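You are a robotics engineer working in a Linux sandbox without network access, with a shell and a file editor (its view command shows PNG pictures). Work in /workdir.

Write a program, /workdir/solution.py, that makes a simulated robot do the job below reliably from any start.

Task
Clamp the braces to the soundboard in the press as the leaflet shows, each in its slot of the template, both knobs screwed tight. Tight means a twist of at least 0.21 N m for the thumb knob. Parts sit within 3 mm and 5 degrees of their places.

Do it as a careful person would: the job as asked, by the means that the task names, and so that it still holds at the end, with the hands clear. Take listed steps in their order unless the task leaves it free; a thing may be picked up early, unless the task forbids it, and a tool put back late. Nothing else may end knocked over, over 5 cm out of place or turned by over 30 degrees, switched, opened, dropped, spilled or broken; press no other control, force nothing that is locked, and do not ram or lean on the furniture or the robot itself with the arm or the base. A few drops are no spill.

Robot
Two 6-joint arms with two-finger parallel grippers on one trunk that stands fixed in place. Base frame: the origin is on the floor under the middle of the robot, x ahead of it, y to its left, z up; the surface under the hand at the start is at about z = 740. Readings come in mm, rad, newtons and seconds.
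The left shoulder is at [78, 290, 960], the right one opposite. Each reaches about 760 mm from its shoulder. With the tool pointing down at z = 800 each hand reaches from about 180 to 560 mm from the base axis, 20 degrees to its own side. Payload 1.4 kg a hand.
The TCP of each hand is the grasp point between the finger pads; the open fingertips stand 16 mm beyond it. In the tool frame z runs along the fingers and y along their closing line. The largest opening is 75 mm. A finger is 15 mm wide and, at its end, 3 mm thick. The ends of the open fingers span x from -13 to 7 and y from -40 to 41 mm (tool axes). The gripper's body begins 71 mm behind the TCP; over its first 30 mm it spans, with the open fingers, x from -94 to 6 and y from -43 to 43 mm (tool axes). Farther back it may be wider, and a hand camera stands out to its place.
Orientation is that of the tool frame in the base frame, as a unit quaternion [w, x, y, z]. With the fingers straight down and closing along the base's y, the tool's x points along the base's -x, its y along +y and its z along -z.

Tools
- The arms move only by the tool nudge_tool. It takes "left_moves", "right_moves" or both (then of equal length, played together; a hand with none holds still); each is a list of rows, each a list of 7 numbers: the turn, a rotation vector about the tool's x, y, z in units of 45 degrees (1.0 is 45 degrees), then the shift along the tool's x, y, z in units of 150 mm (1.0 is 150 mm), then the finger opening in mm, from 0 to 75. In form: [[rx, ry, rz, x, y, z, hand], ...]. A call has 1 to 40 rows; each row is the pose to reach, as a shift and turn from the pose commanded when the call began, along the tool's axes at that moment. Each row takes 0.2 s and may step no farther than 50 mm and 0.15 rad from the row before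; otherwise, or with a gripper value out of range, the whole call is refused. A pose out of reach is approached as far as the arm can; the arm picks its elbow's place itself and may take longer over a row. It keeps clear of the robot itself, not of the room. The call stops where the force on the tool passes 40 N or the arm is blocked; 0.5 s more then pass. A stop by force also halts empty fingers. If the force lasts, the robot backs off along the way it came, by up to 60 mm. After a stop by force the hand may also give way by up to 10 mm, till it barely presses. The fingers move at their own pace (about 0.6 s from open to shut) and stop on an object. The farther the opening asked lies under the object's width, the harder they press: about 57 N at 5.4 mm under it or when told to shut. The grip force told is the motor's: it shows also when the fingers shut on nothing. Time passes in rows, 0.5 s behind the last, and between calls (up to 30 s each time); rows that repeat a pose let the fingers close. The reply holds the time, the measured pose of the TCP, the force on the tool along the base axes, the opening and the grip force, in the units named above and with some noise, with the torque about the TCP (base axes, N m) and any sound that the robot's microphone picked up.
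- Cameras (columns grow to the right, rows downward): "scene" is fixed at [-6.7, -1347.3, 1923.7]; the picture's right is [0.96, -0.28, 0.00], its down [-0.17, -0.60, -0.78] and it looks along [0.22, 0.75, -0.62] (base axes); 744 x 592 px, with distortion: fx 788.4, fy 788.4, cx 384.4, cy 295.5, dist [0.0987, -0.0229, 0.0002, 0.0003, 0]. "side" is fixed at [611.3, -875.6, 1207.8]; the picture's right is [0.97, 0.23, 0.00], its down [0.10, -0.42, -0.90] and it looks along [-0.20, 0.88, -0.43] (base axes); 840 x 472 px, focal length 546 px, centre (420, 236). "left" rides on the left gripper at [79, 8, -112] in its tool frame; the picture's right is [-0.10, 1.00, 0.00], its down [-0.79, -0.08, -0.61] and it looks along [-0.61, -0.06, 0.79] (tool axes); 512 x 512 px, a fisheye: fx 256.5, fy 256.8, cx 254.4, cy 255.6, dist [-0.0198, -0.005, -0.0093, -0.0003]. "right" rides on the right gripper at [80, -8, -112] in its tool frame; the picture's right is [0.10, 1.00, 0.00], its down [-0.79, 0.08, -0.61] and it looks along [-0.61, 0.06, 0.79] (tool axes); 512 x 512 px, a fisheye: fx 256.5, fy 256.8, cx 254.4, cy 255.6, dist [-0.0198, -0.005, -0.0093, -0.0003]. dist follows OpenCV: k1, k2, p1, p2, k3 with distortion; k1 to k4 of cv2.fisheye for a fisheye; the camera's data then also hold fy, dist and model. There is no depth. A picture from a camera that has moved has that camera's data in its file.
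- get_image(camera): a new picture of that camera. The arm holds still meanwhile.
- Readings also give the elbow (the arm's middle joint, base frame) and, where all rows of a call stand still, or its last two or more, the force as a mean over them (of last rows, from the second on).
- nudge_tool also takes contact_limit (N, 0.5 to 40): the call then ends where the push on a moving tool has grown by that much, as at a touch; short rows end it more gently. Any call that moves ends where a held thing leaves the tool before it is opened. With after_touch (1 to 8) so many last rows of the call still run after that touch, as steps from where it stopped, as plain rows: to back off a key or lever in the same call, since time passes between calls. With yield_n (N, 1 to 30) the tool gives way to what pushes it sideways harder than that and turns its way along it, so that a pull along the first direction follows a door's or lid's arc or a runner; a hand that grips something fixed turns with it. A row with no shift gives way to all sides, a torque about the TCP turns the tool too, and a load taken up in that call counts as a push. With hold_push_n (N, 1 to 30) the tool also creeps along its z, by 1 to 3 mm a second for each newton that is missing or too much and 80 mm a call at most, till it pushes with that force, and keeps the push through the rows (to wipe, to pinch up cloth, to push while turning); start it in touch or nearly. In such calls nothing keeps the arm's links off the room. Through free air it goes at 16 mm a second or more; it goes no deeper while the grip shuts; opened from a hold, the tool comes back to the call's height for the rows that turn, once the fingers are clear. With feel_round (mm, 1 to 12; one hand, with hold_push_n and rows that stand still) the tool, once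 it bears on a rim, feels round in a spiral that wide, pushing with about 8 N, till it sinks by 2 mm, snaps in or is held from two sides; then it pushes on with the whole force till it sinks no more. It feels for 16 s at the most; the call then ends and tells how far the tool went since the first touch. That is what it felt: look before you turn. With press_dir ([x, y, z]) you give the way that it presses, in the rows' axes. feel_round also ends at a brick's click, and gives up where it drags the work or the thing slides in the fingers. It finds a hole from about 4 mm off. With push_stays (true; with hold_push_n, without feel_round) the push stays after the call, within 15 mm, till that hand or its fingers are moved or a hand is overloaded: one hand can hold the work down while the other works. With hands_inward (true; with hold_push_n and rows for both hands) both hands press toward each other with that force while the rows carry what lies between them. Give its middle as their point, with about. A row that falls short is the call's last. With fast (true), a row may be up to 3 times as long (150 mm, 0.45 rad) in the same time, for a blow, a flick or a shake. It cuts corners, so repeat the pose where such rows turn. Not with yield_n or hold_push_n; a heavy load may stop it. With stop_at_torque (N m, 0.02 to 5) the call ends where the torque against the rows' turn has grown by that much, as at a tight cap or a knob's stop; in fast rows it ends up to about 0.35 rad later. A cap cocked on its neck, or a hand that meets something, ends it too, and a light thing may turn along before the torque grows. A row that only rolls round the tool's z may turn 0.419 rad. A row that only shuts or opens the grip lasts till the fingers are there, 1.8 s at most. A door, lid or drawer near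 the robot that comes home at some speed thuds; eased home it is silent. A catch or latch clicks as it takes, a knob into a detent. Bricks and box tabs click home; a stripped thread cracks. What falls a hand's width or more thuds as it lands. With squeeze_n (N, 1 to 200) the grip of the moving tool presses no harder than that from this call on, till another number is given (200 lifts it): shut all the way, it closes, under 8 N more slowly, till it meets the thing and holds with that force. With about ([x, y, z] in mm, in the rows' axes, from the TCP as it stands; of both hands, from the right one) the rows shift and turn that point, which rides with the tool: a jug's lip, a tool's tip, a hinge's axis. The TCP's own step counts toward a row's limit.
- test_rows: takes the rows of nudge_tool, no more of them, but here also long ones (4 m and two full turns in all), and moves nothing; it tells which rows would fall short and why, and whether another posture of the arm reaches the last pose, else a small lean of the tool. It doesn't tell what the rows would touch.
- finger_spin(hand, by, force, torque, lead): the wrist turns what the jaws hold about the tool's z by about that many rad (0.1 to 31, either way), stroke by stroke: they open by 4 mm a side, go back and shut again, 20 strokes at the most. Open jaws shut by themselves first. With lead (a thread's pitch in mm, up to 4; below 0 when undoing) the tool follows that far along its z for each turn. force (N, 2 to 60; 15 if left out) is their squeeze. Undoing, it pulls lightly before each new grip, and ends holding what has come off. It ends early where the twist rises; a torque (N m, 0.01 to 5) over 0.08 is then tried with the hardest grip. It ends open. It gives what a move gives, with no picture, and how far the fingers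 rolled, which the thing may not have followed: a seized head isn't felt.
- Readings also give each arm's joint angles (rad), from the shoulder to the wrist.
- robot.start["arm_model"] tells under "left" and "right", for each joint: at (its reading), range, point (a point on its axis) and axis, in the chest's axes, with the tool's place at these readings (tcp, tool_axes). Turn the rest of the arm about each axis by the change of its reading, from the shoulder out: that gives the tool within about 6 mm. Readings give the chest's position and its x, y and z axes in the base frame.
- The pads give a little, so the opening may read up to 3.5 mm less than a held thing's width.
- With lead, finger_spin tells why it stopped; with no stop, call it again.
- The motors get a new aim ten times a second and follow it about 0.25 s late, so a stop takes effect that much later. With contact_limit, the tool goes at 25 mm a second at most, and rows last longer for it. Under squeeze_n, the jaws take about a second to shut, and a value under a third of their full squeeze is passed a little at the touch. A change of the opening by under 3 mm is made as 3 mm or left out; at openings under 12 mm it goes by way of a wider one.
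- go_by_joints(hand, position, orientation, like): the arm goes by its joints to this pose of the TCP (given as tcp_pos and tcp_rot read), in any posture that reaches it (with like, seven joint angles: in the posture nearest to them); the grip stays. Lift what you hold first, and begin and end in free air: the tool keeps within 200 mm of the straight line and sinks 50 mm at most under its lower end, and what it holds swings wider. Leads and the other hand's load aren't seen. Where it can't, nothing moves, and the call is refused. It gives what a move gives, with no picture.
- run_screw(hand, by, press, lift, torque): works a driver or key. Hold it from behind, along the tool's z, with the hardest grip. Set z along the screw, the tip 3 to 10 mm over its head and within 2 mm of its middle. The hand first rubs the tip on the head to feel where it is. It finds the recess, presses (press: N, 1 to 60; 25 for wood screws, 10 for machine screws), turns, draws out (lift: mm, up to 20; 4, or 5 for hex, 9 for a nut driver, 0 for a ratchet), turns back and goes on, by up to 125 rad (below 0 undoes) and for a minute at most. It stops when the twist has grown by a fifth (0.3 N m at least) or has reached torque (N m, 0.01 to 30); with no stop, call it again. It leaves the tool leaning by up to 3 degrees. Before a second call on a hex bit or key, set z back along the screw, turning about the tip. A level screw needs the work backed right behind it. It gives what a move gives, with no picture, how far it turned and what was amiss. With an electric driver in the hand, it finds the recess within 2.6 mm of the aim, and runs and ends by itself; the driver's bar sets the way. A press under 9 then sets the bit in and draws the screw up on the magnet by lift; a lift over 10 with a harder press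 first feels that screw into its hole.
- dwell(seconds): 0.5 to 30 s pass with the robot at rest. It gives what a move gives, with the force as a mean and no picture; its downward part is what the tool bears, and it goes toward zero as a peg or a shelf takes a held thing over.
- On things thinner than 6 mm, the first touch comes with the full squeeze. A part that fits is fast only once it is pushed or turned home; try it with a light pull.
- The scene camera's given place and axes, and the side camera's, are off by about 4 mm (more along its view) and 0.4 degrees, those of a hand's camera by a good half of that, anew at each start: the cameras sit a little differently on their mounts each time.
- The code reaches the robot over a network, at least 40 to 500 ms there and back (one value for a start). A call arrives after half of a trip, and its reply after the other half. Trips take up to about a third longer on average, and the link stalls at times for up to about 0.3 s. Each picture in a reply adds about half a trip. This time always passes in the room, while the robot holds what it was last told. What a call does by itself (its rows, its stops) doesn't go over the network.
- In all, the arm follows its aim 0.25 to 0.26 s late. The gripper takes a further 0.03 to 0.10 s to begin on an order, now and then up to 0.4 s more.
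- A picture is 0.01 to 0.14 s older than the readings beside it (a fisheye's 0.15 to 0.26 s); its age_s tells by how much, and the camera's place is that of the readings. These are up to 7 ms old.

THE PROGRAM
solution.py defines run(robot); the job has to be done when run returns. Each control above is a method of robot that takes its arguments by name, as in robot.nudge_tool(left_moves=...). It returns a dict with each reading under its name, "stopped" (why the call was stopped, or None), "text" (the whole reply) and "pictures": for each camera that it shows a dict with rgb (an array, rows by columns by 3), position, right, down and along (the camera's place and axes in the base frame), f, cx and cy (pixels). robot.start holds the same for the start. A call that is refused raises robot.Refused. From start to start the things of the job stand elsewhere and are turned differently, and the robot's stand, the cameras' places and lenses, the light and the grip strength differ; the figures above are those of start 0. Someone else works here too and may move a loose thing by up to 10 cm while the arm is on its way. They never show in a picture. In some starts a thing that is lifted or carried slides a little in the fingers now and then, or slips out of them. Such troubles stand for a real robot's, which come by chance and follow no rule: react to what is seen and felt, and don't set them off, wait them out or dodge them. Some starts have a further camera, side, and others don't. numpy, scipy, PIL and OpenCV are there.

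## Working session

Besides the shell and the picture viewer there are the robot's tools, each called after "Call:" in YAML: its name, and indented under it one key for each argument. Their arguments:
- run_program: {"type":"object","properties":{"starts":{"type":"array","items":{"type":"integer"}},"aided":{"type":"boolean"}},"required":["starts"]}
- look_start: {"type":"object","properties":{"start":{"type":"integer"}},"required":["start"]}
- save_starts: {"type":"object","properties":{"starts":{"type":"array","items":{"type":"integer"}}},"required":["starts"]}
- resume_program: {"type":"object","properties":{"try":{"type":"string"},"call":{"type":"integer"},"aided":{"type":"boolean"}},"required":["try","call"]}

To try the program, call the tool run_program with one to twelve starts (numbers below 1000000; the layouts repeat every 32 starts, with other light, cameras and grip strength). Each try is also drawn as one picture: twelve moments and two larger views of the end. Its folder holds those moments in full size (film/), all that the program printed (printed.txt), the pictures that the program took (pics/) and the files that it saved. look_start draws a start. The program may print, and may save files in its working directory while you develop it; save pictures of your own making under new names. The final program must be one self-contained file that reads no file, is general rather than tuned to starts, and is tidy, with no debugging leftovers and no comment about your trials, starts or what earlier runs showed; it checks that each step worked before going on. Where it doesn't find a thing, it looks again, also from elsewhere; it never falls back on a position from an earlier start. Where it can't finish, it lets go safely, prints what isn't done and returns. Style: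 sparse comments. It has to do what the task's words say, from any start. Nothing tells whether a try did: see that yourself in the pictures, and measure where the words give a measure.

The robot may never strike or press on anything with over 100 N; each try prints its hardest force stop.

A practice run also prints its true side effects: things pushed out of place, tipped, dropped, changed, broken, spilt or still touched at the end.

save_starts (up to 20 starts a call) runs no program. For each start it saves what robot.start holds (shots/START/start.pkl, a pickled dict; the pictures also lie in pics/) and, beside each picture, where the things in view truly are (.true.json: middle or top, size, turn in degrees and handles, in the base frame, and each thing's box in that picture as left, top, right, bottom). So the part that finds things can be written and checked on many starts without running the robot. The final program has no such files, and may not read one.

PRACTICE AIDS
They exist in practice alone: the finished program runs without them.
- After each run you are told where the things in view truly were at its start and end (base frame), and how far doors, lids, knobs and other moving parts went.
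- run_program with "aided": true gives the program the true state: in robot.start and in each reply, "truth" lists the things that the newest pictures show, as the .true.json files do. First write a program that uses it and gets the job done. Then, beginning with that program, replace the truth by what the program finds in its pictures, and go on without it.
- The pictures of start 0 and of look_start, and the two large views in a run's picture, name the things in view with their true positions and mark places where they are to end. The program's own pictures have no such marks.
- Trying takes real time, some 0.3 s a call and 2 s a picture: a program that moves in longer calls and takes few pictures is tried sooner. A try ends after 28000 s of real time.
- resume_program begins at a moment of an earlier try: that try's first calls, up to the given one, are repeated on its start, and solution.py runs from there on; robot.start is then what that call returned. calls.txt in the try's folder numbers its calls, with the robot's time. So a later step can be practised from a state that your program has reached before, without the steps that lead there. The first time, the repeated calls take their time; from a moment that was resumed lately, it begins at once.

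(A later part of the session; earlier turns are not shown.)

```bash
cd /workdir && cat src/d_arm.py src/e_find.py
```

```text
# The arms

class Model:
    """Where a hand truly is: the read chain with a displaced base, joint offsets, sag, gains and a camera mount."""
    DOUBT = np.r_[np.array([1, 1, 2]) * DEG, 8, 8, 8, np.array([2.5] * 5 + [1, 1, 4, 4] + [.2] * 6 + [.2] * 3) * DEG, .7, .7, .7]
    PLAY = np.array([.13, .04, .04, .06, .13, .13]) * DEG

    def __init__(self, hand):
        self.hand, self.mount = hand, MOUNT[hand]
        self.par, self.cov = np.zeros(len(self.DOUBT)), np.diag(self.DOUBT ** 2)

    def load(self, q):
        """Gravity's torque on each joint, roughly."""
        T, p, axes = chain(self.hand, q)
        centres = np.array([(p[1] + p[2]) / 2, (p[2] + p[3]) / 2, p[3], p[4] + 40 * T[:3, 2]])
        masses = np.array([[1.2, 1, .4, 1], [0, 1, .4, 1], [0, 0, 0, 1], [0, 0, 0, 1]]) / 1000
        arms = centres[None] - p[1:5, None]
        return np.r_[0, ((axes[1:5, 1:2] * arms[..., 0] - axes[1:5, 0:1] * arms[..., 1]) * masses).sum(1), 0]

    def terms(self, q):
        return np.c_[np.eye(6)[:, 1:], np.diag(self.load(q))[:, 1:5], np.diag(q - [0, .8, 1.3, .7, 1.57, 0])]

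    def base(self):
        return shift(*SHOULDER[self.hand]) @ twist(self.par[:6]) @ shift(*-SHOULDER[self.hand])

    def chain(self, q):
        T, p, axes = chain(self.hand, q + self.terms(q) @ self.par[6:-6])
        base = self.base()
        return base @ T, screws(apply(base, p), axes @ base[:3, :3].T)

    def tool(self, q):
        return self.chain(q)[0]

    def eye(self):
        return self.mount @ twist(self.par[-6:])

    def camera(self, q):
        """The camera's pose, its derivatives by the parameters, and its scatter from play, as twists in the room."""
        T, S = self.chain(q)
        T = T @ self.eye()
        J = np.c_[adjoint(shift(*SHOULDER[self.hand])), S @ self.terms(q), adjoint(T)]
        return T, J, (S * self.PLAY ** 2) @ S.T + carried(spread(.04, .2), T)

    def solve(self, T):
        """The joint readings at which the tool is at T, or as near as the arm gets."""
        q = np.clip(joints(self.hand, T)[0], Q_MIN, Q_MAX)
        for _ in range(3):
            q = np.clip(joints(self.hand, T @ inv(self.tool(q)) @ chain(self.hand, q)[0])[0], Q_MIN, Q_MAX)
        return q


def calibrate(models, views, press):
    """Fits both arms' models and the press's place to views (hand, joints, fit, z); those with a z only tell level and height."""
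    n = len(Model.DOUBT)
    prior = np.diag(np.r_[Model.DOUBT, Model.DOUBT, .3, 100, 100] ** -2.0)
    for _ in range(3):
        H, g = prior.copy(), -prior @ np.r_[models['left'].par, models['right'].par, 0, 0, 0]
        for hand, q, fit, z in views:
            T, J, scatter = models[hand].camera(q)
            seen = T @ fit.C
            X = press if z is None else flat(*seen[:2, 3], z, yaw_of(seen))
            A = adjoint(inv(X))
            cov = A @ scatter @ A.T + np.linalg.inv(fit.info + np.linalg.inv(spread(20, 200)))
            if z is not None:
                cov += spread(np.array([.15, .15, 60]), [500, 500, .6])
            D = np.zeros((6, 2 * n + 3))
            D[:, (0 if hand == 'left' else n):][:, :n] = A @ J
            D[2:5, -3:] = -np.eye(3) * (z is None)
            r, W = untwist(inv(X) @ seen), np.linalg.inv(cov)
            predicted = cov + A @ J @ models[hand].cov @ J.T @ A.T
            W /= max(1, r @ np.linalg.solve(predicted, r) / 20)
            H += D.T @ W @ D
            g -= D.T @ W @ r
        cov = np.linalg.inv(H)
        x = cov @ g
        for hand, at in (('left', 0), ('right', n)):
            models[hand].par += x[at:at + n]
        press = press @ flat(x[-2], x[-1], 0, x[-3])
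    cov = np.linalg.inv(H[:-3, :-3])
    models['left'].cov, models['right'].cov = cov[:n, :n], cov[n:, n:]
    return press


class Arm:
    """Moves one arm by its joints and leads each of them past its friction."""
    SCATTER = np.array([.1, .16, .26, .2, .13, .13]) * DEG
    FRICTION, LOAD_FRICTION, SAG = np.array([[.49, .47, .69, .57, .76, .64], [0, .97, 0, 3.9, 5, 0], [0, .22, .22, .9, 5.5, 0]]) * DEG
    GIVE = np.array([0, .56, .85, 4.5, 4.6, 4.5]) * DEG / 1000
    SUBSETS = [np.array(s, bool) for s in itertools.product((0, 1), repeat=6)]

    def __init__(self, robot, hand):
        self.robot, self.hand, self.model = robot, hand, Model(hand)
        self.drag, self.bias = np.zeros(6), np.zeros(6)
        self.opening, self.held, self.fingers = 75.0, None, []
        self.note(robot.start)
        self.aim = self.q.copy()

    def note(self, reply):
        q = np.array(reply[self.hand + '_joint angles'], float)[[0, 1, 3, 4, 5, 6]]
        T, points, axes = chain(self.hand, q)
        J = np.cross(axes, T[:3, 3] - points).T
        miss = reply[self.hand + '_tcp_pos'] - T[:3, 3]
        self.q = q + np.linalg.solve(J.T @ J + np.eye(6) * 300 ** 2, J.T @ miss)
        self.width = float(reply[self.hand + '_width'])
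        self.force, self.torque = np.array(reply[self.hand + '_force']), np.array(reply[self.hand + '_ft_torque'])

    def tool(self):
        return self.model.tool(self.q)

    def holds(self):
        return bool(self.held) and self.width > self.held.grasp.span - 5

    def twist_about(self, point):
        """The torque on the tool about the vertical through a point."""
        return self.torque[2] + np.cross(self.tool()[:3, 3] - point, self.force)[2] / 1000

    def anchor(self):
        """Sets the commanded pose to the present one; only in free air."""
        q = np.clip(self.q, Q_MIN, Q_MAX)
        T = chain(self.hand, q)[0]
        x, y, z, w = Rotation.from_matrix(T[:3, :3]).as_quat().tolist()
        self.note(self.robot.go_by_joints(hand=self.hand, position=T[:3, 3].tolist(), orientation=[w, x, y, z], like=np.insert(q, 2, 0).tolist()))
        self.aim = q

    def send(self, aims, pace=1.0, **options):
        """Plays joint aims, with rows in between where a step would be too long."""
        path, last = [], self.aim
        for aim in np.clip(aims, Q_MIN, Q_MAX):
            poses = [chain(self.hand, q)[0] for q in np.linspace(last, aim, 5)]
            steps = np.array([untwist(inv(a) @ b) for a, b in zip(poses, poses[1:])])
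            n = 4 * max(np.linalg.norm(steps[:, :3], axis=1).max() / .135, np.linalg.norm(steps[:, 3:], axis=1).max() / 44) / pace
            path += list(np.linspace(last, aim, int(n) + 2)[1:])
            last = aim
        while path:
            back, rows = inv(chain(self.hand, self.aim)[0]), []
            for q in path[:40]:
                x = untwist(back @ chain(self.hand, q)[0])
                if np.linalg.norm(x[:3]) > 2.9:
                    break
                rows.append([*(x[:3] / (45 * DEG)).tolist(), *(x[3:] / 150).tolist(), float(self.opening)])
            reply = self.robot.nudge_tool(**{self.hand + '_moves': rows}, **options)
            self.note(reply)
            self.aim, path = path[len(rows) - 1], path[len(rows):]
            if reply['stopped'] or 'out of reach' in reply['text']:
                self.aim = self.q.copy()
                raise Trouble(f"the {self.hand} arm was stopped: {reply['stopped'] or 'out of reach'}")

    def led(self, q, way=0):
        """The aim that drags the joints to q while they move the given way, or rests them there."""
        load = self.model.load(q)
        aim = q + way * (self.FRICTION + self.LOAD_FRICTION * np.abs(load) + self.drag) - self.SAG * load + self.bias
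        if self.held:
            T, points, axes = chain(self.hand, q)
            aim += self.GIVE * self.held.shape.weight * np.cross(axes, (T @ self.held.X)[:3, 3] - points)[:, 2]
        return aim

    def leading(self, path):
        """Aims for joint waypoints, with the friction taken up beforehand."""
        aims, last = [], self.q
        for q in path:
            way = np.sign(q - last) * (np.abs(q - last) > .02 * DEG)
            aims += [self.led(last + (q - last) * .02, way), self.led(q, way)]
            last = q
        return aims, way

    def follow(self, path, pace=1.0, learn=True):
        start, (aims, way) = self.q, self.leading(path)
        self.send(aims + [aims[-1], self.led(path[-1])], pace)
        if learn:
            stuck = np.abs(self.q - start) < .3 * np.abs(path[-1] - start)
            miss = np.clip(path[-1] - self.q + .15 * DEG * way * stuck, -.5 * DEG, .5 * DEG)
            self.drag = np.clip(self.drag + .12 * miss * way, -.25 * DEG, .6 * DEG)
            self.bias = np.clip(self.bias + .18 * miss * np.abs(way), -DEG, DEG)

    def relax(self):
        """Stops pushing on whatever is in the way."""
        self.send([self.led(self.q)] * 2)

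    def line(self, T, step=25.0):
        start = self.tool()
        turn, move = rvec(T[:3, :3] @ start[:3, :3].T), T[:3, 3] - start[:3, 3]
        n = 1 + int(max(np.linalg.norm(move) / step, np.linalg.norm(turn) / .2))
        return [self.model.solve(pose(rot(turn * k / n) @ start[:3, :3], start[:3, 3] + move * k / n)) for k in range(1, n + 1)]

    def rise(self, height, pace=.25):
        self.follow(self.line(shift(z=height) @ self.tool()), pace)

    def dipped(self, q, depth):
        """The joint angles that put the tool lower by the shoulder alone."""
        T, S = self.model.chain(q)
        return q - np.eye(6)[1] * depth / (adjoint(shift(*-T[:3, 3])) @ S)[5, 1]

    def motion(self, points):
        """Where points of the tool's frame are, how they move with the joints, and how the tool turns."""
        T, S = self.model.chain(self.q)
        P = apply(T, points)
        return P, np.stack([S[3:] + np.cross(S[:3].T, p).T for p in P]), S[:3]

    def mend(self, measure, within, tries):
        """Creeps, by the joints that do it best, till the error is small; measure gives it with its derivative."""
        for k in range(tries):
            error, J = measure()
            if np.linalg.norm(error) < within * (1 + .6 * k / tries):
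                break
            options = []
            for use in self.SUBSETS[1:]:
                step = np.zeros(6)
                step[use] = np.linalg.solve(J[:, use].T @ J[:, use] + np.eye(use.sum()) * 60, J[:, use].T @ error)
                step = np.clip(self.q + step, Q_MIN, Q_MAX) - self.q
                options.append((np.sum((error - J @ step) ** 2) + .6 * np.sum((J[:, use] * self.SCATTER[use]) ** 2), step))
            left, step = min(options, key=lambda o: o[0])
            if left > error @ error:
                break
            self.follow([self.q + step], .3)

    def settle(self, goal, within=1.0, weights=(.4, .4, .5, 1, 1, .8), tries=4):
        """Brings the fingertips to their place; the weights are per degree and per mm."""
        tip, W = np.array([[0, 0, 12.0]]), np.asarray(weights) / [DEG, DEG, DEG, 1, 1, 1]

        def measure():
            P, J, turn = self.motion(tip)
            return W * np.r_[rvec(goal[:3, :3] @ self.tool()[:3, :3].T), (apply(goal, tip) - P)[0]], W[:, None] * np.vstack([turn, J[0]])

        self.mend(measure, within, tries)

    def grip(self, opening, **options):
        self.opening = float(np.clip(opening, 0, 75))
        self.send([self.led(self.q)] * 2, **options)

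    def look(self):
        """A picture from this hand's camera, with the gripper masked."""
        pic = Picture(self.robot.get_image(camera=self.hand)['pictures'][self.hand])
        pic.q, pic.hand = self.q.copy(), self.hand
        if self.width > 70 and len(self.fingers) < 7:
            self.learn_mount(pic)
        self.place_camera(pic)
        return pic.without(pic.shadow(finger_lumps(self.width) + BODY, inv(self.model.mount), 2))

    def place_camera(self, pic):
        pic.T, J, scatter = self.model.camera(pic.q)
        pic.cov = J @ self.model.cov @ J.T + scatter

    def learn_mount(self, pic):
        mount = MOUNT[self.hand]
        fit = Fit(pic, finger_edges(self.width), inv(mount), carried(spread(.2, 1.7), mount))
        if fit.share > .7:
            self.fingers.append(untwist(mount @ fit.C))
            self.model.mount = inv(twist(np.median(self.fingers, 0))) @ mount


# Finding things

def table_green(pic):
    img = pic.img[pic.free > 0]
    green = img[(img[:, 1] > 1.12 * img[:, 0]) & (img[:, 1] > 1.05 * img[:, 2])]
    return np.median(green, 0) if len(green) > 300 else np.array([55.0, 85.0, 60.0])


def ramp(value, middle, half):
    return np.clip((value - middle) / half, -1, 1)


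def orange(img, green):
    return ramp((img[..., 0] - img[..., 1]) / (img[..., 0] + img[..., 1] + 30), .24, .06)


def wooden(img, green):
    return np.minimum(ramp((img[..., 0] - img[..., 1]) / green[1], .12, .12), -orange(img, green))


def stencil(shape, yaw, cell):
    """Weights that like the shape's colour within its outline and dislike it around and in its holes."""
    half = int((np.linalg.norm(shape.outline, axis=1).max() + 16) / cell)

    def filled(polys):
        mask = np.zeros((2 * half + 1,) * 2, np.uint8)
        cv2.fillPoly(mask, [np.round((p @ rz(yaw)[:2, :2].T / cell + half) * 8).astype(np.int32) for p in polys], 1, shift=3)
        return mask

    body, holes = filled([shape.outline]), filled(shape.holes)
    around = cv2.dilate(body, np.ones((7, 7), np.uint8)) - body
    return sum(k * m.astype(np.float32) / max(1, m.sum()) for k, m in ((.5, body - holes), (-.35, around), (-.15, holes)))


def guesses(pic, shape, z, cue, count=4, cell=4.0):
    """The most likely level poses of a large thing that stands at height z."""
    xs, ys = np.arange(100, 900, cell), np.arange(-760, 760, cell)
    img, seen = pic.ortho(shift(z=z + shape.top), xs, ys)
    votes = (cue(img, table_green(pic)) * seen).astype(np.float32)
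    found = []
    for yaw in np.arange(0, 360, 6) * DEG:
        _, score, _, (i, j) = cv2.minMaxLoc(cv2.filter2D(votes, -1, stencil(shape, yaw, cell), borderType=cv2.BORDER_CONSTANT))
        found.append((score, flat(xs[i], ys[j], z, yaw)))
    best = []
    for score, X in sorted(found, key=lambda f: -f[0]):
        if score > .3 and all(apart(X, B) > 25 or abs(yaw_of(inv(B) @ X)) > 20 * DEG for B in best):
            best.append(X)
    return best[:count]


def fit_at(pic, edges, X, doubt):
    """Fits edges near the pose X in the room; the fit's X is the pose as this arm's model sees it."""
    fit = Fit(pic, edges, inv(pic.T) @ X, doubt + carried(pic.cov, inv(X)))
    fit.X = pic.T @ fit.C
    return fit


def on_table(move, turn, height=.3):
    return spread(np.array([.1, .1, turn]), np.array([move, move, height]))


def levelled(X, z):
    return flat(X[0, 3], X[1, 3], z, yaw_of(X))


def search(pic, shape, z, cue):
    fits = [fit_at(pic, shape.edges, X, on_table(5, 3)) for X in guesses(pic, shape, z, cue)]
    fits = [f for f in fits if f.share > .55 and f.good > .25 * len(shape.edges.P) / 2]
    return max(fits, key=lambda f: f.good * f.share, default=None)


# Redness and blueness of the things, as logarithms against the mat's colour.
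PALETTE = {'mat': [(0, 0), (.06, -.08)], 'knob': [(.24, .17)], 'holder': [(.45, .12), (.56, .04)], 'template': [(1.15, -.9)],
           'cross brace': [(.38, -.12), (.46, -.27)], 'fan brace': [(.62, -.23), (.69, -.38), (.78, -.6)],
           'tail block': [(.8, -.05), (.92, -.18), (1.02, -.35)]}


def stuff(pic):
    """For each name in the palette, the pixels that have its colour."""
    img = np.log((cv2.GaussianBlur(pic.img, (0, 0), .9) + 4) / (table_green(pic) + 4)).astype(np.float32)
    red, blue = img[..., 0] - img[..., 1], img[..., 2] - img[..., 1]
    gaps = np.array([np.min([(red - r) ** 2 + (blue - b) ** 2 for r, b in hues], 0) for hues in PALETTE.values()])
    nearest = gaps.argmin(0)
    masks = {name: (nearest == k).astype(np.uint8) for k, name in enumerate(PALETTE)}
    masks['knob'] &= img[..., 1] < 0
    return masks


def moments(pic, mask, z):
    """Level pose, length and width of a patch that is taken to lie at height z."""
    P = pic.on_plane(cv2.findNonZero(mask), z)[:, :2]
    spreads, axes = np.linalg.eigh(np.cov(P.T))
    return flat(*P.mean(0), z, np.arctan2(axes[1, 1], axes[0, 1])), *np.sqrt(12 * np.abs(spreads[::-1]))


def patches(pic, mask):
    mask = cv2.morphologyEx(cv2.morphologyEx(mask, cv2.MORPH_OPEN, np.ones((3, 3))), cv2.MORPH_CLOSE, np.ones((5, 5)))
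    count, labels, stats, _ = cv2.connectedComponentsWithStats(mask & pic.free, connectivity=4)
    return [(labels == k).astype(np.uint8) for k in range(1, count) if 50 < stats[k, 4] < 20000]


def judged(pic, masks, shape, fit):
    """Gives a fit its merit: how well the shape's colour fills its silhouette and ends there, and how its top's edges agree."""
    body = pic.shadow(shape.lumps, fit.C)
    inner, rim, outer = (op(body, np.ones((k, k))) & pic.free for op, k in ((cv2.erode, 3), (cv2.dilate, 5), (cv2.dilate, 11)))
    fit.shape, fit.merit, around = shape, 0.0, outer - rim
    if fit.good >= 15 and inner.sum() > 20:
        filled, spilt = ((masks[shape.name] & part).sum() / inner.sum() for part in (inner, around))
        top = fit.hits[shape.edges.P[fit.seen, 2] > shape.top - 1]
        fit.merit = (.55 * filled + .35 * top.sum() / max(1, len(top)) + .1 * fit.share - 1.5 * spilt) * (.35 + .65 * (body & pic.free).sum() / body.sum())
        ground = masks['mat'] if shape is KNOB else masks['mat'] | masks['holder']
        fit.merit *= min(1, .3 + (ground & around).sum() / max(1, around.sum()))
    return fit


def fit_patch(pic, masks, shape, patch):
    """Fits a small part, on the mat or in the holder, to a patch of its colour."""
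    around = cv2.dilate(patch, np.ones((9, 9)))
    in_holder = shape.name in SIZES and (around & masks['holder']).sum() > 1.5 * (around & masks['mat']).sum()
    z, doubt = (TABLE + 4, 1.2) if in_holder else (TABLE, .4)
    goal = moments(pic, patch, z + shape.top / 2)[0]
    X = levelled(goal, z)
    for _ in range(3):
        body = pic.shadow(shape.lumps, inv(pic.T) @ X) & pic.free
        if body.sum() > 20:
            now = moments(pic, body, z + shape.top / 2)[0]
            turn = (yaw_of(goal) - yaw_of(now) + np.pi / 2) % np.pi - np.pi / 2
            X = shift(*goal[:3, 3] - now[:3, 3]) @ X @ flat(yaw=turn * (shape is not KNOB))
    return judged(pic, masks, shape, fit_at(pic, shape.edges, X, on_table(1.5, 2, doubt)))


def foot_side(pic, fit, shape):
    """Whether a lying brace, seen from its side, has its foot towards +y or -y: the chamfer there makes a second crease."""
    eye, ys, misfits = inv(fit.C)[:3, 3], np.arange(-11, 12.5, .25), {}
    near, run = np.sign(eye[1]), (abs(eye[1]) - 8) / (eye[2] - shape.top)
    profile = pic.ortho(fit.X @ shift(z=shape.top), np.arange(-24, 25.), near * ys)[0].mean(1)
    for foot, steps in ((near, [-7.7, 8.3 - FOOT[1], 8.1 + FOOT[0] * run]), (-near, [-7.5, 8.1])):
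        bands = [np.c_[np.ones(len(ys)), np.tanh((ys[:, None] - steps - offset) / blur)] for offset in np.arange(-2, 2, .1) for blur in (.7, .9, 1.1, 1.3)]
        misfits[foot] = len(steps) * min(np.linalg.lstsq(B, profile, rcond=None)[1].sum() for B in bands)
    return min(misfits, key=misfits.get)


def find_small(pic, masks):
    fits = []
    for name in [KNOB.name, *SIZES]:
        for patch in patches(pic, masks[name]):
            X, length, width = moments(pic, patch, TABLE + 10)
            if X[0, 3] > 170 and np.linalg.norm(pic.T[:3, 3] - X[:3, 3]) < 480 and width < 55:
                fits += [fit_patch(pic, masks, s, patch) for s in SMALL if s.name == name and .45 < length / np.ptp(s.outline[:, 0]) < 1.9]
    kept = []
    for fit in sorted(fits, key=lambda f: -f.merit):
        if fit.merit > .55 and all(apart(fit.X, k.X) > 14 for k in kept):
            kept.append(fit)
    return kept
```

```bash
cd /workdir && cat src/f_bench.py src/g_plan.py
```

```text
# The bench

class Thing:
    def __init__(self, shape, X, trust=1.0):
        self.shape, self.X, self.origin, self.trust = shape, X, X, trust

    def boxes(self):
        B = self.shape.boxes
        centres = apply(self.X, np.c_[B[:, :2], B[:, 4]])
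        return np.c_[centres[:, :2], np.full(len(B), yaw_of(self.X)), B[:, 2:4], centres[:, 2]]


MAP_X, MAP_Y = np.arange(200, 800, 4.0), np.arange(-700, 700, 4.0)
PLINTH = np.array([[0, 0, 0, 183, 438, 890], [60, 300, 0, 75, 75, 1050], [60, -300, 0, 75, 75, 1050]])


def clearance(points, boxes, floor=TABLE):
    """The least distance of points from the floor and from upright boxes (x, y, yaw, half length, half width, top)."""
    d = points[:, None, :2] - boxes[:, :2]
    c, s = np.cos(boxes[:, 2]), np.sin(boxes[:, 2])
    outside = np.stack([np.abs(d[..., 0] * c + d[..., 1] * s) - boxes[:, 3], np.abs(d[..., 1] * c - d[..., 0] * s) - boxes[:, 4], points[:, 2:] - boxes[:, 5]])
    gap = np.linalg.norm(np.maximum(outside, 0), axis=0) + np.minimum(outside.max(0), 0)
    return min(gap.min(initial=1e3), points[:, 2].min() - floor)


def hand_points(opening):
    return np.vstack(finger_lumps(opening) + BODY + [CAMERA])


def bearing(hand, point):
    return np.arctan2(point[1] - SHOULDER[hand][1], point[0] - SHOULDER[hand][0])


class Bench:
    """What is known of the table, and how the arms get about and look at it."""

    def __init__(self, robot):
        self.arms = {hand: Arm(robot, hand) for hand in SIDE}
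        self.things, self.stack, self.views, self.press, self.busy = [], [], [], None, None
        self.models = [arm.model for arm in self.arms.values()]
        self.mat = np.zeros((len(MAP_Y), len(MAP_X)), bool)

    def boxes(self, but=()):
        return np.vstack([PLINTH] + [t.boxes() for t in self.things if t not in but])

    def arm(self, hand):
        """The arm that is to work now; the other one makes room."""
        if self.busy not in (None, hand):
            self.park(self.arms[self.busy])
        self.busy = hand
        return self.arms[hand]

    def park(self, arm):
        side = SIDE[arm.hand]
        self.travel(arm, arm.model.solve(pose(pointing(side * 45 * DEG), (270, side * 510, 940))))

    def travel(self, arm, q, pace=1.0):
        """Goes to joint angles by a way that is high enough."""
        points = hand_points(arm.opening)
        if arm.held:
            points = np.vstack([points, apply(arm.held.X, np.vstack(arm.held.shape.lumps)[::3])])
        boxes, floor = self.boxes(), TABLE + (35 if self.press else 80)

        def above(q, lift):
            return arm.model.solve(shift(z=lift) @ arm.model.tool(q)) if lift else q

        def room(q):
            return clearance(apply(arm.model.tool(q), points), boxes, floor)

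        ends = [next((above(end, lift) for lift in range(0, 160, 10) if room(above(end, lift)) > 22), end) for end in (arm.q, q)]
        for lift in range(0, 150, 20):
            a, b = above(ends[0], lift), above(ends[1], lift)
            if min(room(between) for between in np.linspace(a, b, 3 + int(np.abs(a - b).max() / .08))) > 18:
                break
        path, last = [], arm.q
        for q in (ends[0], a, b, ends[1], q):
            if np.abs(q - last).max() > 1e-4:
                way = np.sign(q - last) * (np.abs(q - last) > .5 * DEG)
                path.append(arm.led(q, way))
                last = q
        arm.send(path + path[-1:] * 2 + [arm.led(last)], pace)

    def view(self, arm, point, far=330.0, tilt=0.0, turn=0.0, lean=0.0):
        """Takes a picture of a point from that far off; angles in degrees from the arm's own direction."""
        x, y = self.press.X[:2, 3] if self.press else (485, 0)
        shunned = np.vstack([PLINTH, [x + 290, y, 0, 110, 340, TABLE + 265]])  # the leaflet stands behind the press

        def flaw(T):
            q, spare = joints(arm.hand, T)
            return max(0, 10 - spare) + max(0, q[3] - Q_MAX[3]) / DEG + max(0, 25 - clearance(apply(T, hand_points(75)), shunned))

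        turns = [pointing(bearing(arm.hand, point), angle * DEG, lean * DEG) @ rz(-turn * DEG) for angle in [*np.arange(tilt, 50, 5), -10, -20]]
        poses = [pose(R, point - R @ (MOUNT[arm.hand][:3, 3] + far * np.array([-.17, 0, .985]))) for R in turns]
        self.travel(arm, arm.model.solve(min(poses, key=flaw)))
        return arm.look()

    def learn(self, pic, fit, z=None):
        self.views.append((pic.hand, pic.q, fit, z))
        self.press.X = calibrate({hand: arm.model for hand, arm in self.arms.items()}, self.views, self.press.X)
        self.arms[pic.hand].place_camera(pic)
        fit.X = pic.T @ fit.C

    def find(self, arm, shape, z, cue, places):
        for place in places:
            pic = self.view(arm, np.array([*place, z]), 350, 10)
            fit = search(pic, shape, z, cue)
            if fit:
                return pic, fit
        raise Trouble(f'the {shape.name} is not to be seen')

    def find_press(self):
        """Finds the press, and calibrates both arms on views of it."""
        for arm in self.arms.values():
            arm.anchor()
            self.park(arm)
        for hand, side in SIDE.items():
            arm = self.arm(hand)
            places = [(x, y * side) for y in (30, 200, -130) for x in (520, 400, 620)]
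            pic, fit = self.find(arm, PRESS, TABLE + 24, wooden, ([self.press.X[:2, 3]] if self.press else []) + places)
            if not self.press:
                self.press = Thing(PRESS, levelled(fit.X, TABLE + 24))
                self.things.append(self.press)
            self.learn(pic, fit)
            for far, tilt, turn, lean, y in ((270, 5, -65, 0, 0), (240, 25, -25, 18, -30), (250, 0, 0, 0, 80), (240, 30, 30, -18, 0), (270, 5, 65, 0, 30)):
                pic = self.view(arm, self.press.X[:3, 3] + [0, y * side, 0], far, tilt, turn, lean)
                fit = fit_at(pic, PRESS.edges, self.press.X, on_table(1, .3))
                if fit.share > .7 and fit.good > 150:
                    self.learn(pic, fit)

    def uncovered(self, pic, things, grow=2):
        arm = self.arms[pic.hand]
        for thing in things:
            C = inv(arm.model.eye()) @ thing.X if thing is arm.held else inv(pic.T) @ thing.X
            pic = pic.without(pic.shadow(thing.shape.lumps, C, grow))
        return pic

    def loose(self, name=None):
        return [t for t in self.things if t.shape in SMALL and t not in self.stack and name in (None, t.shape.name)]

    def scan(self, arm, point, far=290.0, tilt=0.0, turn=0.0):
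        """Looks at a place for free mat and for small parts; gives those that it sees."""
        pic = self.view(arm, np.array([*point[:2], TABLE + 8]), far, tilt, turn)
        masks = stuff(pic)
        self.mat |= pic.without(1 - masks['mat']).ortho(shift(z=TABLE), MAP_X, MAP_Y)[1]
        pic = self.uncovered(pic, [t for t in self.things if t not in self.loose()], 3)
        found = []
        for fit in find_small(pic, masks):
            thing = Thing(fit.shape, fit.X, fit.merit - np.linalg.norm(fit.C[:3, 3]) / 2500)
            rivals = [t for t in self.loose() if apart(t.X, thing.X) < 22]
            if all(t.trust < thing.trust for t in rivals):
                self.things = [t for t in self.things if t not in rivals] + [thing]
                found.append(thing)
        return found

    def spots(self, thing):
        """Poses on the free mat where a small part could be put down."""
        room = cv2.distanceTransform(self.mat.astype(np.uint8), cv2.DIST_L2, 5) * 4
        half, boxes, spots = np.ptp(thing.shape.outline[:, 0]) / 2, self.boxes([thing]), []
        for x, y in itertools.product(MAP_X[15:110:8], MAP_Y[25:-25:8]):
            for yaw in np.arange(0, 360 if half > 17 else 60, 20) * DEG:
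                P = apply(flat(x, y, TABLE + 5, yaw), np.linspace((-half, 0, 0), (half, 0, 0), 5))
                if room[((P[:, 1] - MAP_Y[0]) / 4).astype(int), ((P[:, 0] - MAP_X[0]) / 4).astype(int)].min() > 26 and clearance(P, boxes, 0) > 26:
                    spots.append(flat(x, y, TABLE, yaw))
        return spots


# Grasps

class Grasp:
    """A tool pose G in a thing's frame, with the fingertips over a point and down to the height low.

    The hand comes in at A, which leans about the thing's length where the arm would not reach otherwise.
    """

    def __init__(self, point, low, heading, tilt, span, slack, cost=0.0, lean=0.0):
        R = pointing(heading, tilt * DEG)
        p = np.array([*point, 0.0]) - R @ [2, 0, 14]
        p[2] = low - min((R @ [x, 0, 16])[2] for x in (-3, 7))
        self.G, self.span, self.opening, self.tilt = pose(R, p), span, min(75.0, span + slack), tilt
        self.A = shift(z=low + 3) @ pose(rx(lean * DEG)) @ shift(z=-low - 3) @ self.G
        self.low, self.proud = low, max(0.0, .8 - low)
        self.cost = cost + (tilt / (38 if tilt > 0 else 18)) ** 2 + (lean / 12) ** 2


def pinches(point, closing, span, low, slack, cost=0.0, tilts=range(-20, 51, 5), lean=0.0):
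    return [Grasp(point, low, closing + way * 90 * DEG, tilt, span, slack, cost, lean) for way in (1, -1) for tilt in tilts]


def board_grasps():
    """From the sound hole to the outline, where the two edges are near enough to parallel."""
    centre, grasps = SOUND_HOLE.mean(0), []
    out = resample(guitar(), .5)[0] - centre
    for angle, cost in ((20, .3), (30, .2), (40, 0), (50, .3), (100, .1), (105, .1)):
        far = np.linalg.norm(out[np.abs(np.arctan2(out[:, 1], out[:, 0]) - angle * DEG).argmin()])
        for a in (angle * DEG, -angle * DEG):
            grasps += pinches(centre + rz(a)[:2, 0] * (far + 22.9) / 2, a, far - 22.9, -6.5, 9, cost)
    return grasps


def template_grasps():
    grasps = pinches((76, 0), 0, 14, .8, 7, 1.2)
    for side in (1, -1):
        grasps += pinches((46, side * 41.5), 90 * DEG, 37, .8, 14, .2)
        grasps += [g for x in (-25, -45, -62) for g in pinches((x, side * 32), 90 * DEG, 55.8, -2, 7, .5)]
        grasps += pinches((102.5, side * 25), 0, 19, -2, 7, 1.2)
    return grasps


def wood_grasps(shape):
    """The grasps that are fit for the work, and rougher ones that only serve to bring the part nearer."""
    length, width = np.ptp(shape.outline, axis=0)
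    low, xs = 8.5 if shape.top > 10 else 1.5, np.linspace(-1, 1, 5) * (length / 2 - 14)
    grasps = [g for x in xs for g in pinches((x, 0), 90 * DEG, width, low, 14, (x / 30) ** 2)]
    grasps += pinches((0, 0), 0, length, low, 14, 1.0 if length > 50 else .2) if length < 70 else []
    for grasp in grasps:
        grasp.cost += (grasp.tilt / 42) ** 4
    leans = [(x, lean) for x in xs[::2] for lean in (-32, -24, -16, -8, 8, 16, 24, 32)]
    rough = [g for x, lean in leans for g in pinches((x, 0), 90 * DEG, width, 3 + abs(lean) / 5, 15, 2.0, range(0, 49, 8), lean)]
    if shape.top > 10:
        return grasps, rough
    return pinches((0, 0), 0, length, low, 14, tilts=[45]) if length < 70 else [], grasps + rough


BOARD.grasps, TEMPLATE.grasps = board_grasps(), template_grasps()
CAUL.grasps = [g for x in (-70, -45, -20, 0, 20, 45, 70) for g in pinches((x, 0), 90 * DEG, 22, 14, 20, (x / 35) ** 2)]
KNOB.grasps = [g for a in range(0, 180, 15) for g in pinches((0, 0), a * DEG, 30, 6, 18)]
for wood in [*UPRIGHT.values(), *LYING.values()]:
    wood.grasps, wood.rough = wood_grasps(wood)


def strain(model, T):
    """How awkward tool poses (any leading axes) are for an arm; infinite where it cannot take them."""
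    q, spare = joints(model.hand, inv(model.base()) @ T)
    q = q - model.terms(np.array([0, .9, 1.0, .8, 1.57, 0])) @ model.par[6:-6]
    room = np.delete(np.minimum(q - Q_MIN, Q_MAX - q), 2, -1).min(-1) / DEG
    cost = (38 / (np.maximum(spare, 0) + 10)) ** 2 + (7 / (np.maximum(room, 0) + 2)) ** 2
    return np.where((spare > 3) & (room > 2) & (q[..., 2] < 2.8), cost, np.inf)


def hand_clear(T, opening, boxes):
    fingers, bulk = apply(T, np.vstack(finger_lumps(opening))), apply(T, np.vstack(BODY + [CAMERA]))
    return clearance(fingers, boxes) > .4 and clearance(bulk, boxes) > 6


class Move:
    """One hand takes a thing by a grasp and puts it down at a pose."""

    def __init__(self, cost, hand, grasp, to):
        self.cost, self.hand, self.grasp, self.to = cost, hand, grasp, to


def efforts(models, grasps, poses, rise=25.0, taking=False):
    """The strain of coming down by rise, by arm, pose of the thing and grasp."""
    T = np.array(poses)[:, None] @ np.array([g.A if taking else g.G for g in grasps]).reshape(-1, 4, 4)
    return np.array([np.maximum(strain(model, T), strain(model, shift(z=rise) @ T)) for model in models])


def takeable(models, grasps, X, boxes):
    """Those of the grasps that an arm can take at X, and the strain for each arm."""
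    strains = efforts(models, grasps, [X], taking=True)
    keep = [k for k, g in enumerate(grasps) if np.isfinite(strains[..., k]).any() and hand_clear(X @ g.A, g.opening, boxes)]
    return [grasps[k] for k in keep], strains[..., keep]


def best_move(models, grasps, X, targets, boxes, rise=25.0, care=.5):
    """The easiest way to bring a thing from X to one of the targets; None if there is none."""
    grasps, taking = takeable(models, grasps, X, boxes)
    costs = care * (efforts(models, grasps, targets, rise) + [g.cost for g in grasps]) + .5 * taking
    for index in np.argsort(costs, axis=None)[:600]:
        m, t, g = np.unravel_index(index, costs.shape)
        grasp = grasps[g]
        if np.isfinite(costs[m, t, g]) and hand_clear(shift(z=grasp.proud) @ targets[t] @ grasp.G, min(grasp.opening, grasp.span + 7), boxes):
            return Move(costs[m, t, g], models[m].hand, grasp, targets[t])
    return None


def best_detour(models, shape, X, spots, targets, boxes, rise):
    """The first of two moves that lead to a target by way of one of the spots, with the cost of both."""
    early, taking = takeable(models, shape.grasps + shape.rough, X, boxes)
    first = .5 * ([g.cost for g in early] + taking + efforts(models, early, spots)).min((0, 2), initial=np.inf)
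    ending = [g.cost for g in shape.grasps] + efforts(models, shape.grasps, targets, rise).min(1, keepdims=True)
    second = (ending + .5 * efforts(models, shape.grasps, spots)).min((0, 2), initial=50)
    moves = []
    for s in np.argsort(first + second)[:10]:
        there = best_move(models, early, X, [spots[s]], boxes)
        if there:
            on = best_move(models, shape.grasps, spots[s], targets, boxes, rise, 1.0)
            there.cost += on.cost if on else 50
            moves.append(there)
    return min(moves, key=lambda m: m.cost, default=None)


def best_sweep(models, seat, boxes):
    """The hand, the grasp and the two end headings of the handiest stroke that turns a knob on this seat."""
    options = []
    for model, tilt in itertools.product(models, range(10, 51, 5)):
        grasp = Grasp((0, 0), 4.5, 0, tilt, 30, 14)
        headings = bearing(model.hand, seat) + np.arange(-90, 91, 10) * DEG
        T = np.array([flat(*seat, heading) @ grasp.G for heading in headings])
        costs = np.maximum(strain(model, T), strain(model, shift(z=20) @ T))
        costs[[not (np.isfinite(c) and hand_clear(shift(z=-2) @ t, grasp.opening, boxes)) for c, t in zip(costs, T)]] = np.inf
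        for a, b in itertools.combinations(range(len(headings)), 2):
            options.append((costs[a:b + 1].max() / 2 + 30 / (b - a) + (tilt / 38) ** 2, model.hand, grasp, headings[b], headings[a]))
    cost, *sweep = min(options, key=lambda o: o[0])
    if not np.isfinite(cost):
        raise Trouble('the knob cannot be reached')
    return sweep
```

```bash
cd /workdir && cat src/h_hands.py
```

```text
# Taking and putting

class Hands(Bench):
    """Takes things up and puts them down. A held thing's X is its pose in the tool's frame."""

    def on_press(self, X):
        return X[2, 3] > TABLE + 15 and (np.abs((inv(self.press.X) @ X)[:2, 3]) < (170, 100)).all()

    def exposed(self, shape, X):
        """The edges of a shape at X that a slot of the template does not hide."""
        if shape.name in SIZES and self.on_press(X):
            return shape.edges[apply(inv(self.press.X) @ X, shape.edges.P)[:, 2] > BOARD.top + TEMPLATE.top + 1]
        return shape.edges

    def sight(self, arm, thing):
        higher = [t for t in self.things if t is not thing and t.X[2, 3] + t.shape.top > thing.X[2, 3] + thing.shape.top - 1]
        pic = self.uncovered(arm.look(), higher)
        fit = fit_at(pic, self.exposed(thing.shape, thing.X), thing.X, on_table(1.5, 1, .3 if thing.shape in SMALL else .6))
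        if fit.share < .45 or fit.good < 20:
            raise Trouble(f'the {thing.shape.name} is not where it was')
        thing.X = fit.X
        return pic, fit

    def take(self, arm, thing, grasp, lift=25):
        small = thing.shape in SMALL
        arm.opening = min(75.0, grasp.opening + 25 * small)
        self.travel(arm, arm.model.solve(shift(z=30 + small * max(10, grasp.tilt)) @ thing.X @ grasp.A))
        self.sighting = self.sight(arm, thing)
        goal = thing.X @ grasp.A
        over = shift(z=thing.shape.top - grasp.low + 4) @ goal
        arm.opening = grasp.opening
        arm.follow(arm.line(over), .4)
        arm.settle(over, 1.0, (.4, .4, .5, 1, 1, .3))
        arm.follow(arm.line(goal), .25)
        arm.settle(goal, 1.1, tries=3)
        held = inv(arm.tool()) @ thing.X
        arm.grip(0, squeeze_n=thing.shape.squeeze)
        if not -4.5 < arm.width - grasp.span < 3:
            arm.grip(grasp.opening)
            raise Trouble(f'the fingers missed the {thing.shape.name}')
        self.things.remove(thing)
        miss = untwist(held @ grasp.A @ shift(z=12)) - [0, 0, 0, 0, 0, 12]
        arm.held, thing.grasp, thing.felt = thing, grasp, False
        thing.X = shift(z=12) @ twist(miss * [0, 1, 0, 1, 0, 1]) @ shift(z=-12) @ inv(grasp.G)
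        if lift:
            arm.rise(lift, .3)
        self.feel(arm, arm.look(), spread(np.array([.3, .3, .5]), .9) if small else spread(2, 1.5))

    def feel(self, arm, pic, doubt):
        """Finds how the held thing sits in the fingers, where it may have slid down; doubt is about the fingertips, in the tool's axes."""
        thing, eye, small = arm.held, arm.model.eye(), arm.held.shape in SMALL
        if not arm.holds():
            raise Trouble(f'the {thing.shape.name} slipped out of the fingers')
        if thing.shape is CAUL:  # its handle lies flat between the pads
            doubt = doubt * np.array([.1, 1, .1, 1, .1, 1]) ** 2
        edges, doubt = thing.shape.edges.coloured((0, 0, 0)), carried(doubt, inv(thing.X) @ shift(z=12))
        if small:  # too little of it shows to tell its distance
            ray = np.r_[0, 0, 0, unit((inv(thing.X) @ eye)[:3, 3])]
            across = np.eye(6) - .9 * np.outer(ray, ray)
            doubt = across @ doubt @ across
        down = -arm.tool()[2, :3] * [1, 0, 1]
        fits = [Fit(pic, edges, inv(eye) @ shift(*down * drop) @ thing.X, doubt) for drop in (0, 2, 4, 6)]
        best = max(fits, key=lambda f: f.share)
        if best.share > max(.72, fits[0].share + (.3 if small else .08)):
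            thing.X = eye @ best.C
        elif not (small and thing.felt):
            thing.X = eye @ fits[0].C
        thing.felt = True

    def put(self, arm, X):
        goal = X @ inv(arm.held.X)
        self.travel(arm, arm.model.solve(shift(z=14) @ goal))
        arm.settle(shift(z=7) @ goal, 1.2)
        arm.follow(arm.line(shift(z=-1) @ goal), .2, False)
        self.let_go(arm, X, 10)

    def let_go(self, arm, X, slack):
        arm.relax()
        thing, arm.held = arm.held, None
        thing.X = X
        self.things.append(thing)
        arm.grip(min(thing.grasp.opening, thing.grasp.span + slack))
        arm.rise(25)

    def misfit(self, arm, entry, keys, hover):
        """How far two key points of the held thing would miss their entry when dipped by the shoulder, with the derivative."""
        P, J, turn = arm.motion(apply(arm.held.X, keys))
        error = apply(entry, keys) - P
        arc = J[:, :2, 1] / J[:, 2:, 1]
        along, across = entry[:2, 0], entry[:2, 1]
        roll = rvec(entry[:3, :3] @ (arm.tool() @ arm.held.X)[:3, :3].T) @ entry[:3, 0]
        table = np.concatenate([(error + UP * hover)[..., None], J], 2)
        side = np.concatenate([error[:, :2, None], J[:, :2]], 2) - arc[..., None] * np.concatenate([error[:, 2:, None], J[:, 2:]], 2)
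        rows = np.vstack([along @ side.mean(0), across @ side, .2 * table[:, 2].mean(0), .15 * (table[0, 2] - table[1, 2]), .12 / DEG * np.r_[roll, entry[:3, 0] @ turn]])
        rows[3:, 0] -= np.clip(rows[3:, 0], -.2, .2)
        return rows[:, 0], rows[:, 1:]

    def base_in(self, pic, base, cover=()):
        """The pose of the press, or of a plate on it, as this picture has it."""
        higher = [t for t in self.stack if t.X[2, 3] + t.shape.top > base.X[2, 3] + base.shape.top + 1]
        fit = fit_at(self.uncovered(pic, [*cover, *higher]), base.shape.edges, base.X, on_table(.5, .2))
        if fit.share < .4:
            raise Trouble(f'the {base.shape.name} is not where it was')
        return fit.X

    def over(self, arm, base, doubt=.7):
        """Looks at the held thing and the thing under it; gives the latter's pose."""
        small = arm.held.shape in SMALL
        pic = self.uncovered(arm.look(), [t for t in self.stack if small and t.shape in SMALL])
        self.feel(arm, pic, spread(.2, .4) if small else spread(doubt, doubt))
        return self.base_in(pic, base, [arm.held])

    def heights(self, arm, level, keys):
        return apply(inv(level) @ arm.tool() @ arm.held.X, keys)[:, 2]

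    def align(self, arm, base, mouth, keys):
        """Hovers so that a dip takes the held thing's key points to mouth, in the base's frame; gives the base's pose."""
        for look in range(4):
            seen = self.over(arm, base)
            if look == 3 or np.linalg.norm(self.misfit(arm, seen @ mouth, keys, 4)[0]) < .75:
                return seen
            arm.mend(lambda: self.misfit(arm, seen @ mouth, keys, 4), .45, 7)

    def onto_studs(self, arm, turn):
        mouth = shift(z=STUD_TOP) @ turn
        self.travel(arm, arm.model.solve(self.press.X @ shift(z=9) @ mouth @ inv(arm.held.X)))
        along = 0.0
        for aside in (0, 0, .5, -.5, 0, 0, 1, -1, 0, 0):
            press = self.align(arm, self.press, mouth @ shift(along, aside), HOLES)
            arm.follow([arm.dipped(arm.q, self.heights(arm, press @ mouth, HOLES).mean() + 7)], .2, False)
            for strokes in ([], [(4, aside), (-4, aside)]):
                self.rub(arm, press @ mouth, strokes, -3)
                press = self.over(arm, self.press, 1.5)
                heights = self.heights(arm, press @ mouth, HOLES)
                if heights.max() < -1.7:
                    return press
                if heights.min() < -3:  # one hole is on its stud, which tells where the plate has to be along its length
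                    along = (inv(press @ mouth) @ arm.tool() @ arm.held.X)[0, 3]
                    break
            arm.follow([arm.dipped(arm.q, heights.min() - 4.5)], .2, False)
        raise Trouble(f'the {arm.held.shape.name} does not go onto the studs')

    def slide_down(self, arm, turn, press, z):
        """Lowers a plate along the studs, working it to and fro where their shanks begin."""
        def way(*stops):
            return [arm.model.solve(press @ shift(*stop) @ inv(arm.held.X)) for stop in stops]

        press = press @ turn
        arm.follow(arm.line(press @ shift(z=SHANK_TOP - 4.5) @ inv(arm.held.X), 8), .2, False)
        for angle in (0, 0, .5, -.5, 0, 1, -1, 0, 1.5, 0):
            press = self.over(arm, self.press, 1.5) @ turn
            holes = apply(inv(press) @ arm.tool() @ arm.held.X, HOLES)
            caught = self.heights(arm, press, HOLES) > SHANK_TOP - 2.2
            if not caught.any():
                break
            swing = -6.5 * rz(angle)[:2, :2] @ unit((holes - HOLES)[caught, :2].mean(0) + 1e-3)
            arm.follow(way(*[(*(swing * s), SHANK_TOP - 2 - k / 3) for k, s in enumerate((0, .5, 1, 0, -.5, -1, 0, .5, 1, 0))]), .2, False)
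        if z < SHANK_TOP - 8:
            arm.follow(arm.line(press @ shift(z=z) @ inv(arm.held.X), 8), .2, False)

    def rub(self, arm, seat, offsets, enough):
        """Strokes the held thing to these offsets from its seat, bearing down lightly, till it is low enough."""
        for offset in offsets:
            now = inv(seat) @ arm.tool() @ arm.held.X
            if now[2, 3] < enough:
                return True
            stops = np.linspace(np.r_[now[:2, 3], now[2, 3] - 2], np.r_[offset, now[2, 3] - 4], 5)
            arm.follow([arm.model.solve(seat @ shift(*stop) @ inv(arm.held.X)) for stop in stops], .2, False)
        return (inv(seat) @ arm.tool() @ arm.held.X)[2, 3] < enough

    def sound(self, arm, base, beside):
        """Sets the held brace down beside its slot; the touch tells where its foot is in the fingers."""
        thing = arm.held
        level = self.over(arm, base) @ beside
        arm.settle(shift(z=4) @ level @ inv(thing.X), 1.2, tries=3)
        arm.follow([arm.dipped(arm.q, self.heights(arm, level, thing.shape.ends).mean() + 7)], .2, False)
        height = self.heights(arm, self.over(arm, base) @ beside, thing.shape.ends).min()
        up, ray = arm.tool()[2, :3], unit(thing.X[:3, 3] - arm.model.eye()[:3, 3])
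        way = ray * (ray @ up) + .5 * up
        thing.X = shift(*-height * way / (way @ up)) @ thing.X
        arm.follow([arm.dipped(arm.q, -5)], .2, False)

    def insert(self, arm, base, place, depth):
        """Works the held small part down by depth to its place in the base's frame."""
        thing = arm.held
        mouth, aside = shift(z=depth) @ place, unit(thing.grasp.G[:2, 1])
        ahead = aside[::-1] * [1, -1]
        self.travel(arm, arm.model.solve(base.X @ shift(z=9) @ mouth @ inv(thing.X)))
        for k, trial in enumerate((0, 0, .9, -.9, 1.6, -1.6)):
            if thing.shape is not KNOB and k % 2 == 0:
                self.sound(arm, base, mouth @ shift(y=6 * np.sign(apply(inv(place), (0, 60, 0))[1])))
            seat = self.align(arm, base, mouth @ shift(*aside * trial), thing.shape.ends) @ place
            arm.follow([arm.dipped(arm.q, self.heights(arm, seat, thing.shape.ends).mean() - depth + 5)], .2, False)
            if self.rub(arm, seat, np.outer([-5, 4, -8, 7], ahead) + aside * trial, 4.8):
                self.rub(arm, seat, [4 * (a * ahead + b * aside) for a, b in ((0, 1), (0, -1), (1, 0), (-1, 0), (1, 1), (-1, -1), (0, 0))], .6)
                if self.heights(arm, self.over(arm, base) @ place, thing.shape.ends).mean() < (5 if thing.shape is KNOB else 2.6):
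                    return
            arm.follow(arm.line(seat @ shift(z=depth + 5) @ inv(thing.X)), .2, False)
        raise Trouble(f'the {thing.shape.name} does not go in')

    def proud(self, arm, thing, base, place, levels):
        """How far the ends of a thing that has been let go stand above its place; it may have stuck at one of the levels."""
        arm.grip(75)
        pic = arm.look()
        seat = self.base_in(pic, base, [thing]) @ place
        pic = self.uncovered(pic, [t for t in self.stack if t is not thing and t.shape in SMALL and thing.shape in SMALL])
        edges, half, fits = self.exposed(thing.shape, seat).coloured((0, 0, 0)), thing.shape.ends[0, 0], []
        for a, b in itertools.product(levels, repeat=2):
            X = seat @ pose(ry((b - a) / 2 / half), (0, 0, (a + b) / 2))
            fits.append(Fit(pic, edges, inv(pic.T) @ X, spread(np.array([1, 1 / half / DEG, .3]), np.array([.4, .4, 1.2]))))
        fit = max(fits, key=lambda f: f.good * f.share * (1.2 if f is fits[0] else 1))
        if fit.share < .45:
            raise Trouble(f'the {thing.shape.name} is not at its place')
        thing.X = pic.T @ fit.C
        return apply(inv(seat) @ thing.X, thing.shape.ends)[:, 2]

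    def turn_knob(self, arm, seat, grasp, start, end, step, idle):
        """One stroke of the hand about a stud; gives the highest twist. idle collects the twists of a knob that runs freely."""
        def arc(a, b):
            return [arm.model.solve(flat(*seat, h) @ grasp.G) for h in np.linspace(a, b, 2 + int(abs(b - a) / (14.5 * DEG)))[1:]]

        heading, most = start, 0.0
        while heading > end + 1e-3 and most < TIGHT:
            goal = max(end, heading - (step if most < .1 else 4 * DEG))
            aims = arm.leading(arc(heading, goal))[0]
            arm.send(aims[:1] + aims[1::2] + aims[-1:] * 3)
            heading, reading = goal, arm.twist_about(seat)
            most = max(most, reading - np.median(idle))
            if most < .1:
                idle.append(reading)
        arm.relax()
        arm.grip(grasp.opening)
        if most < TIGHT:
            aims = arm.leading(arc(heading, start))[0]
            arm.send(aims[:1] + aims[1::2] + aims[-1:])
        return most
```

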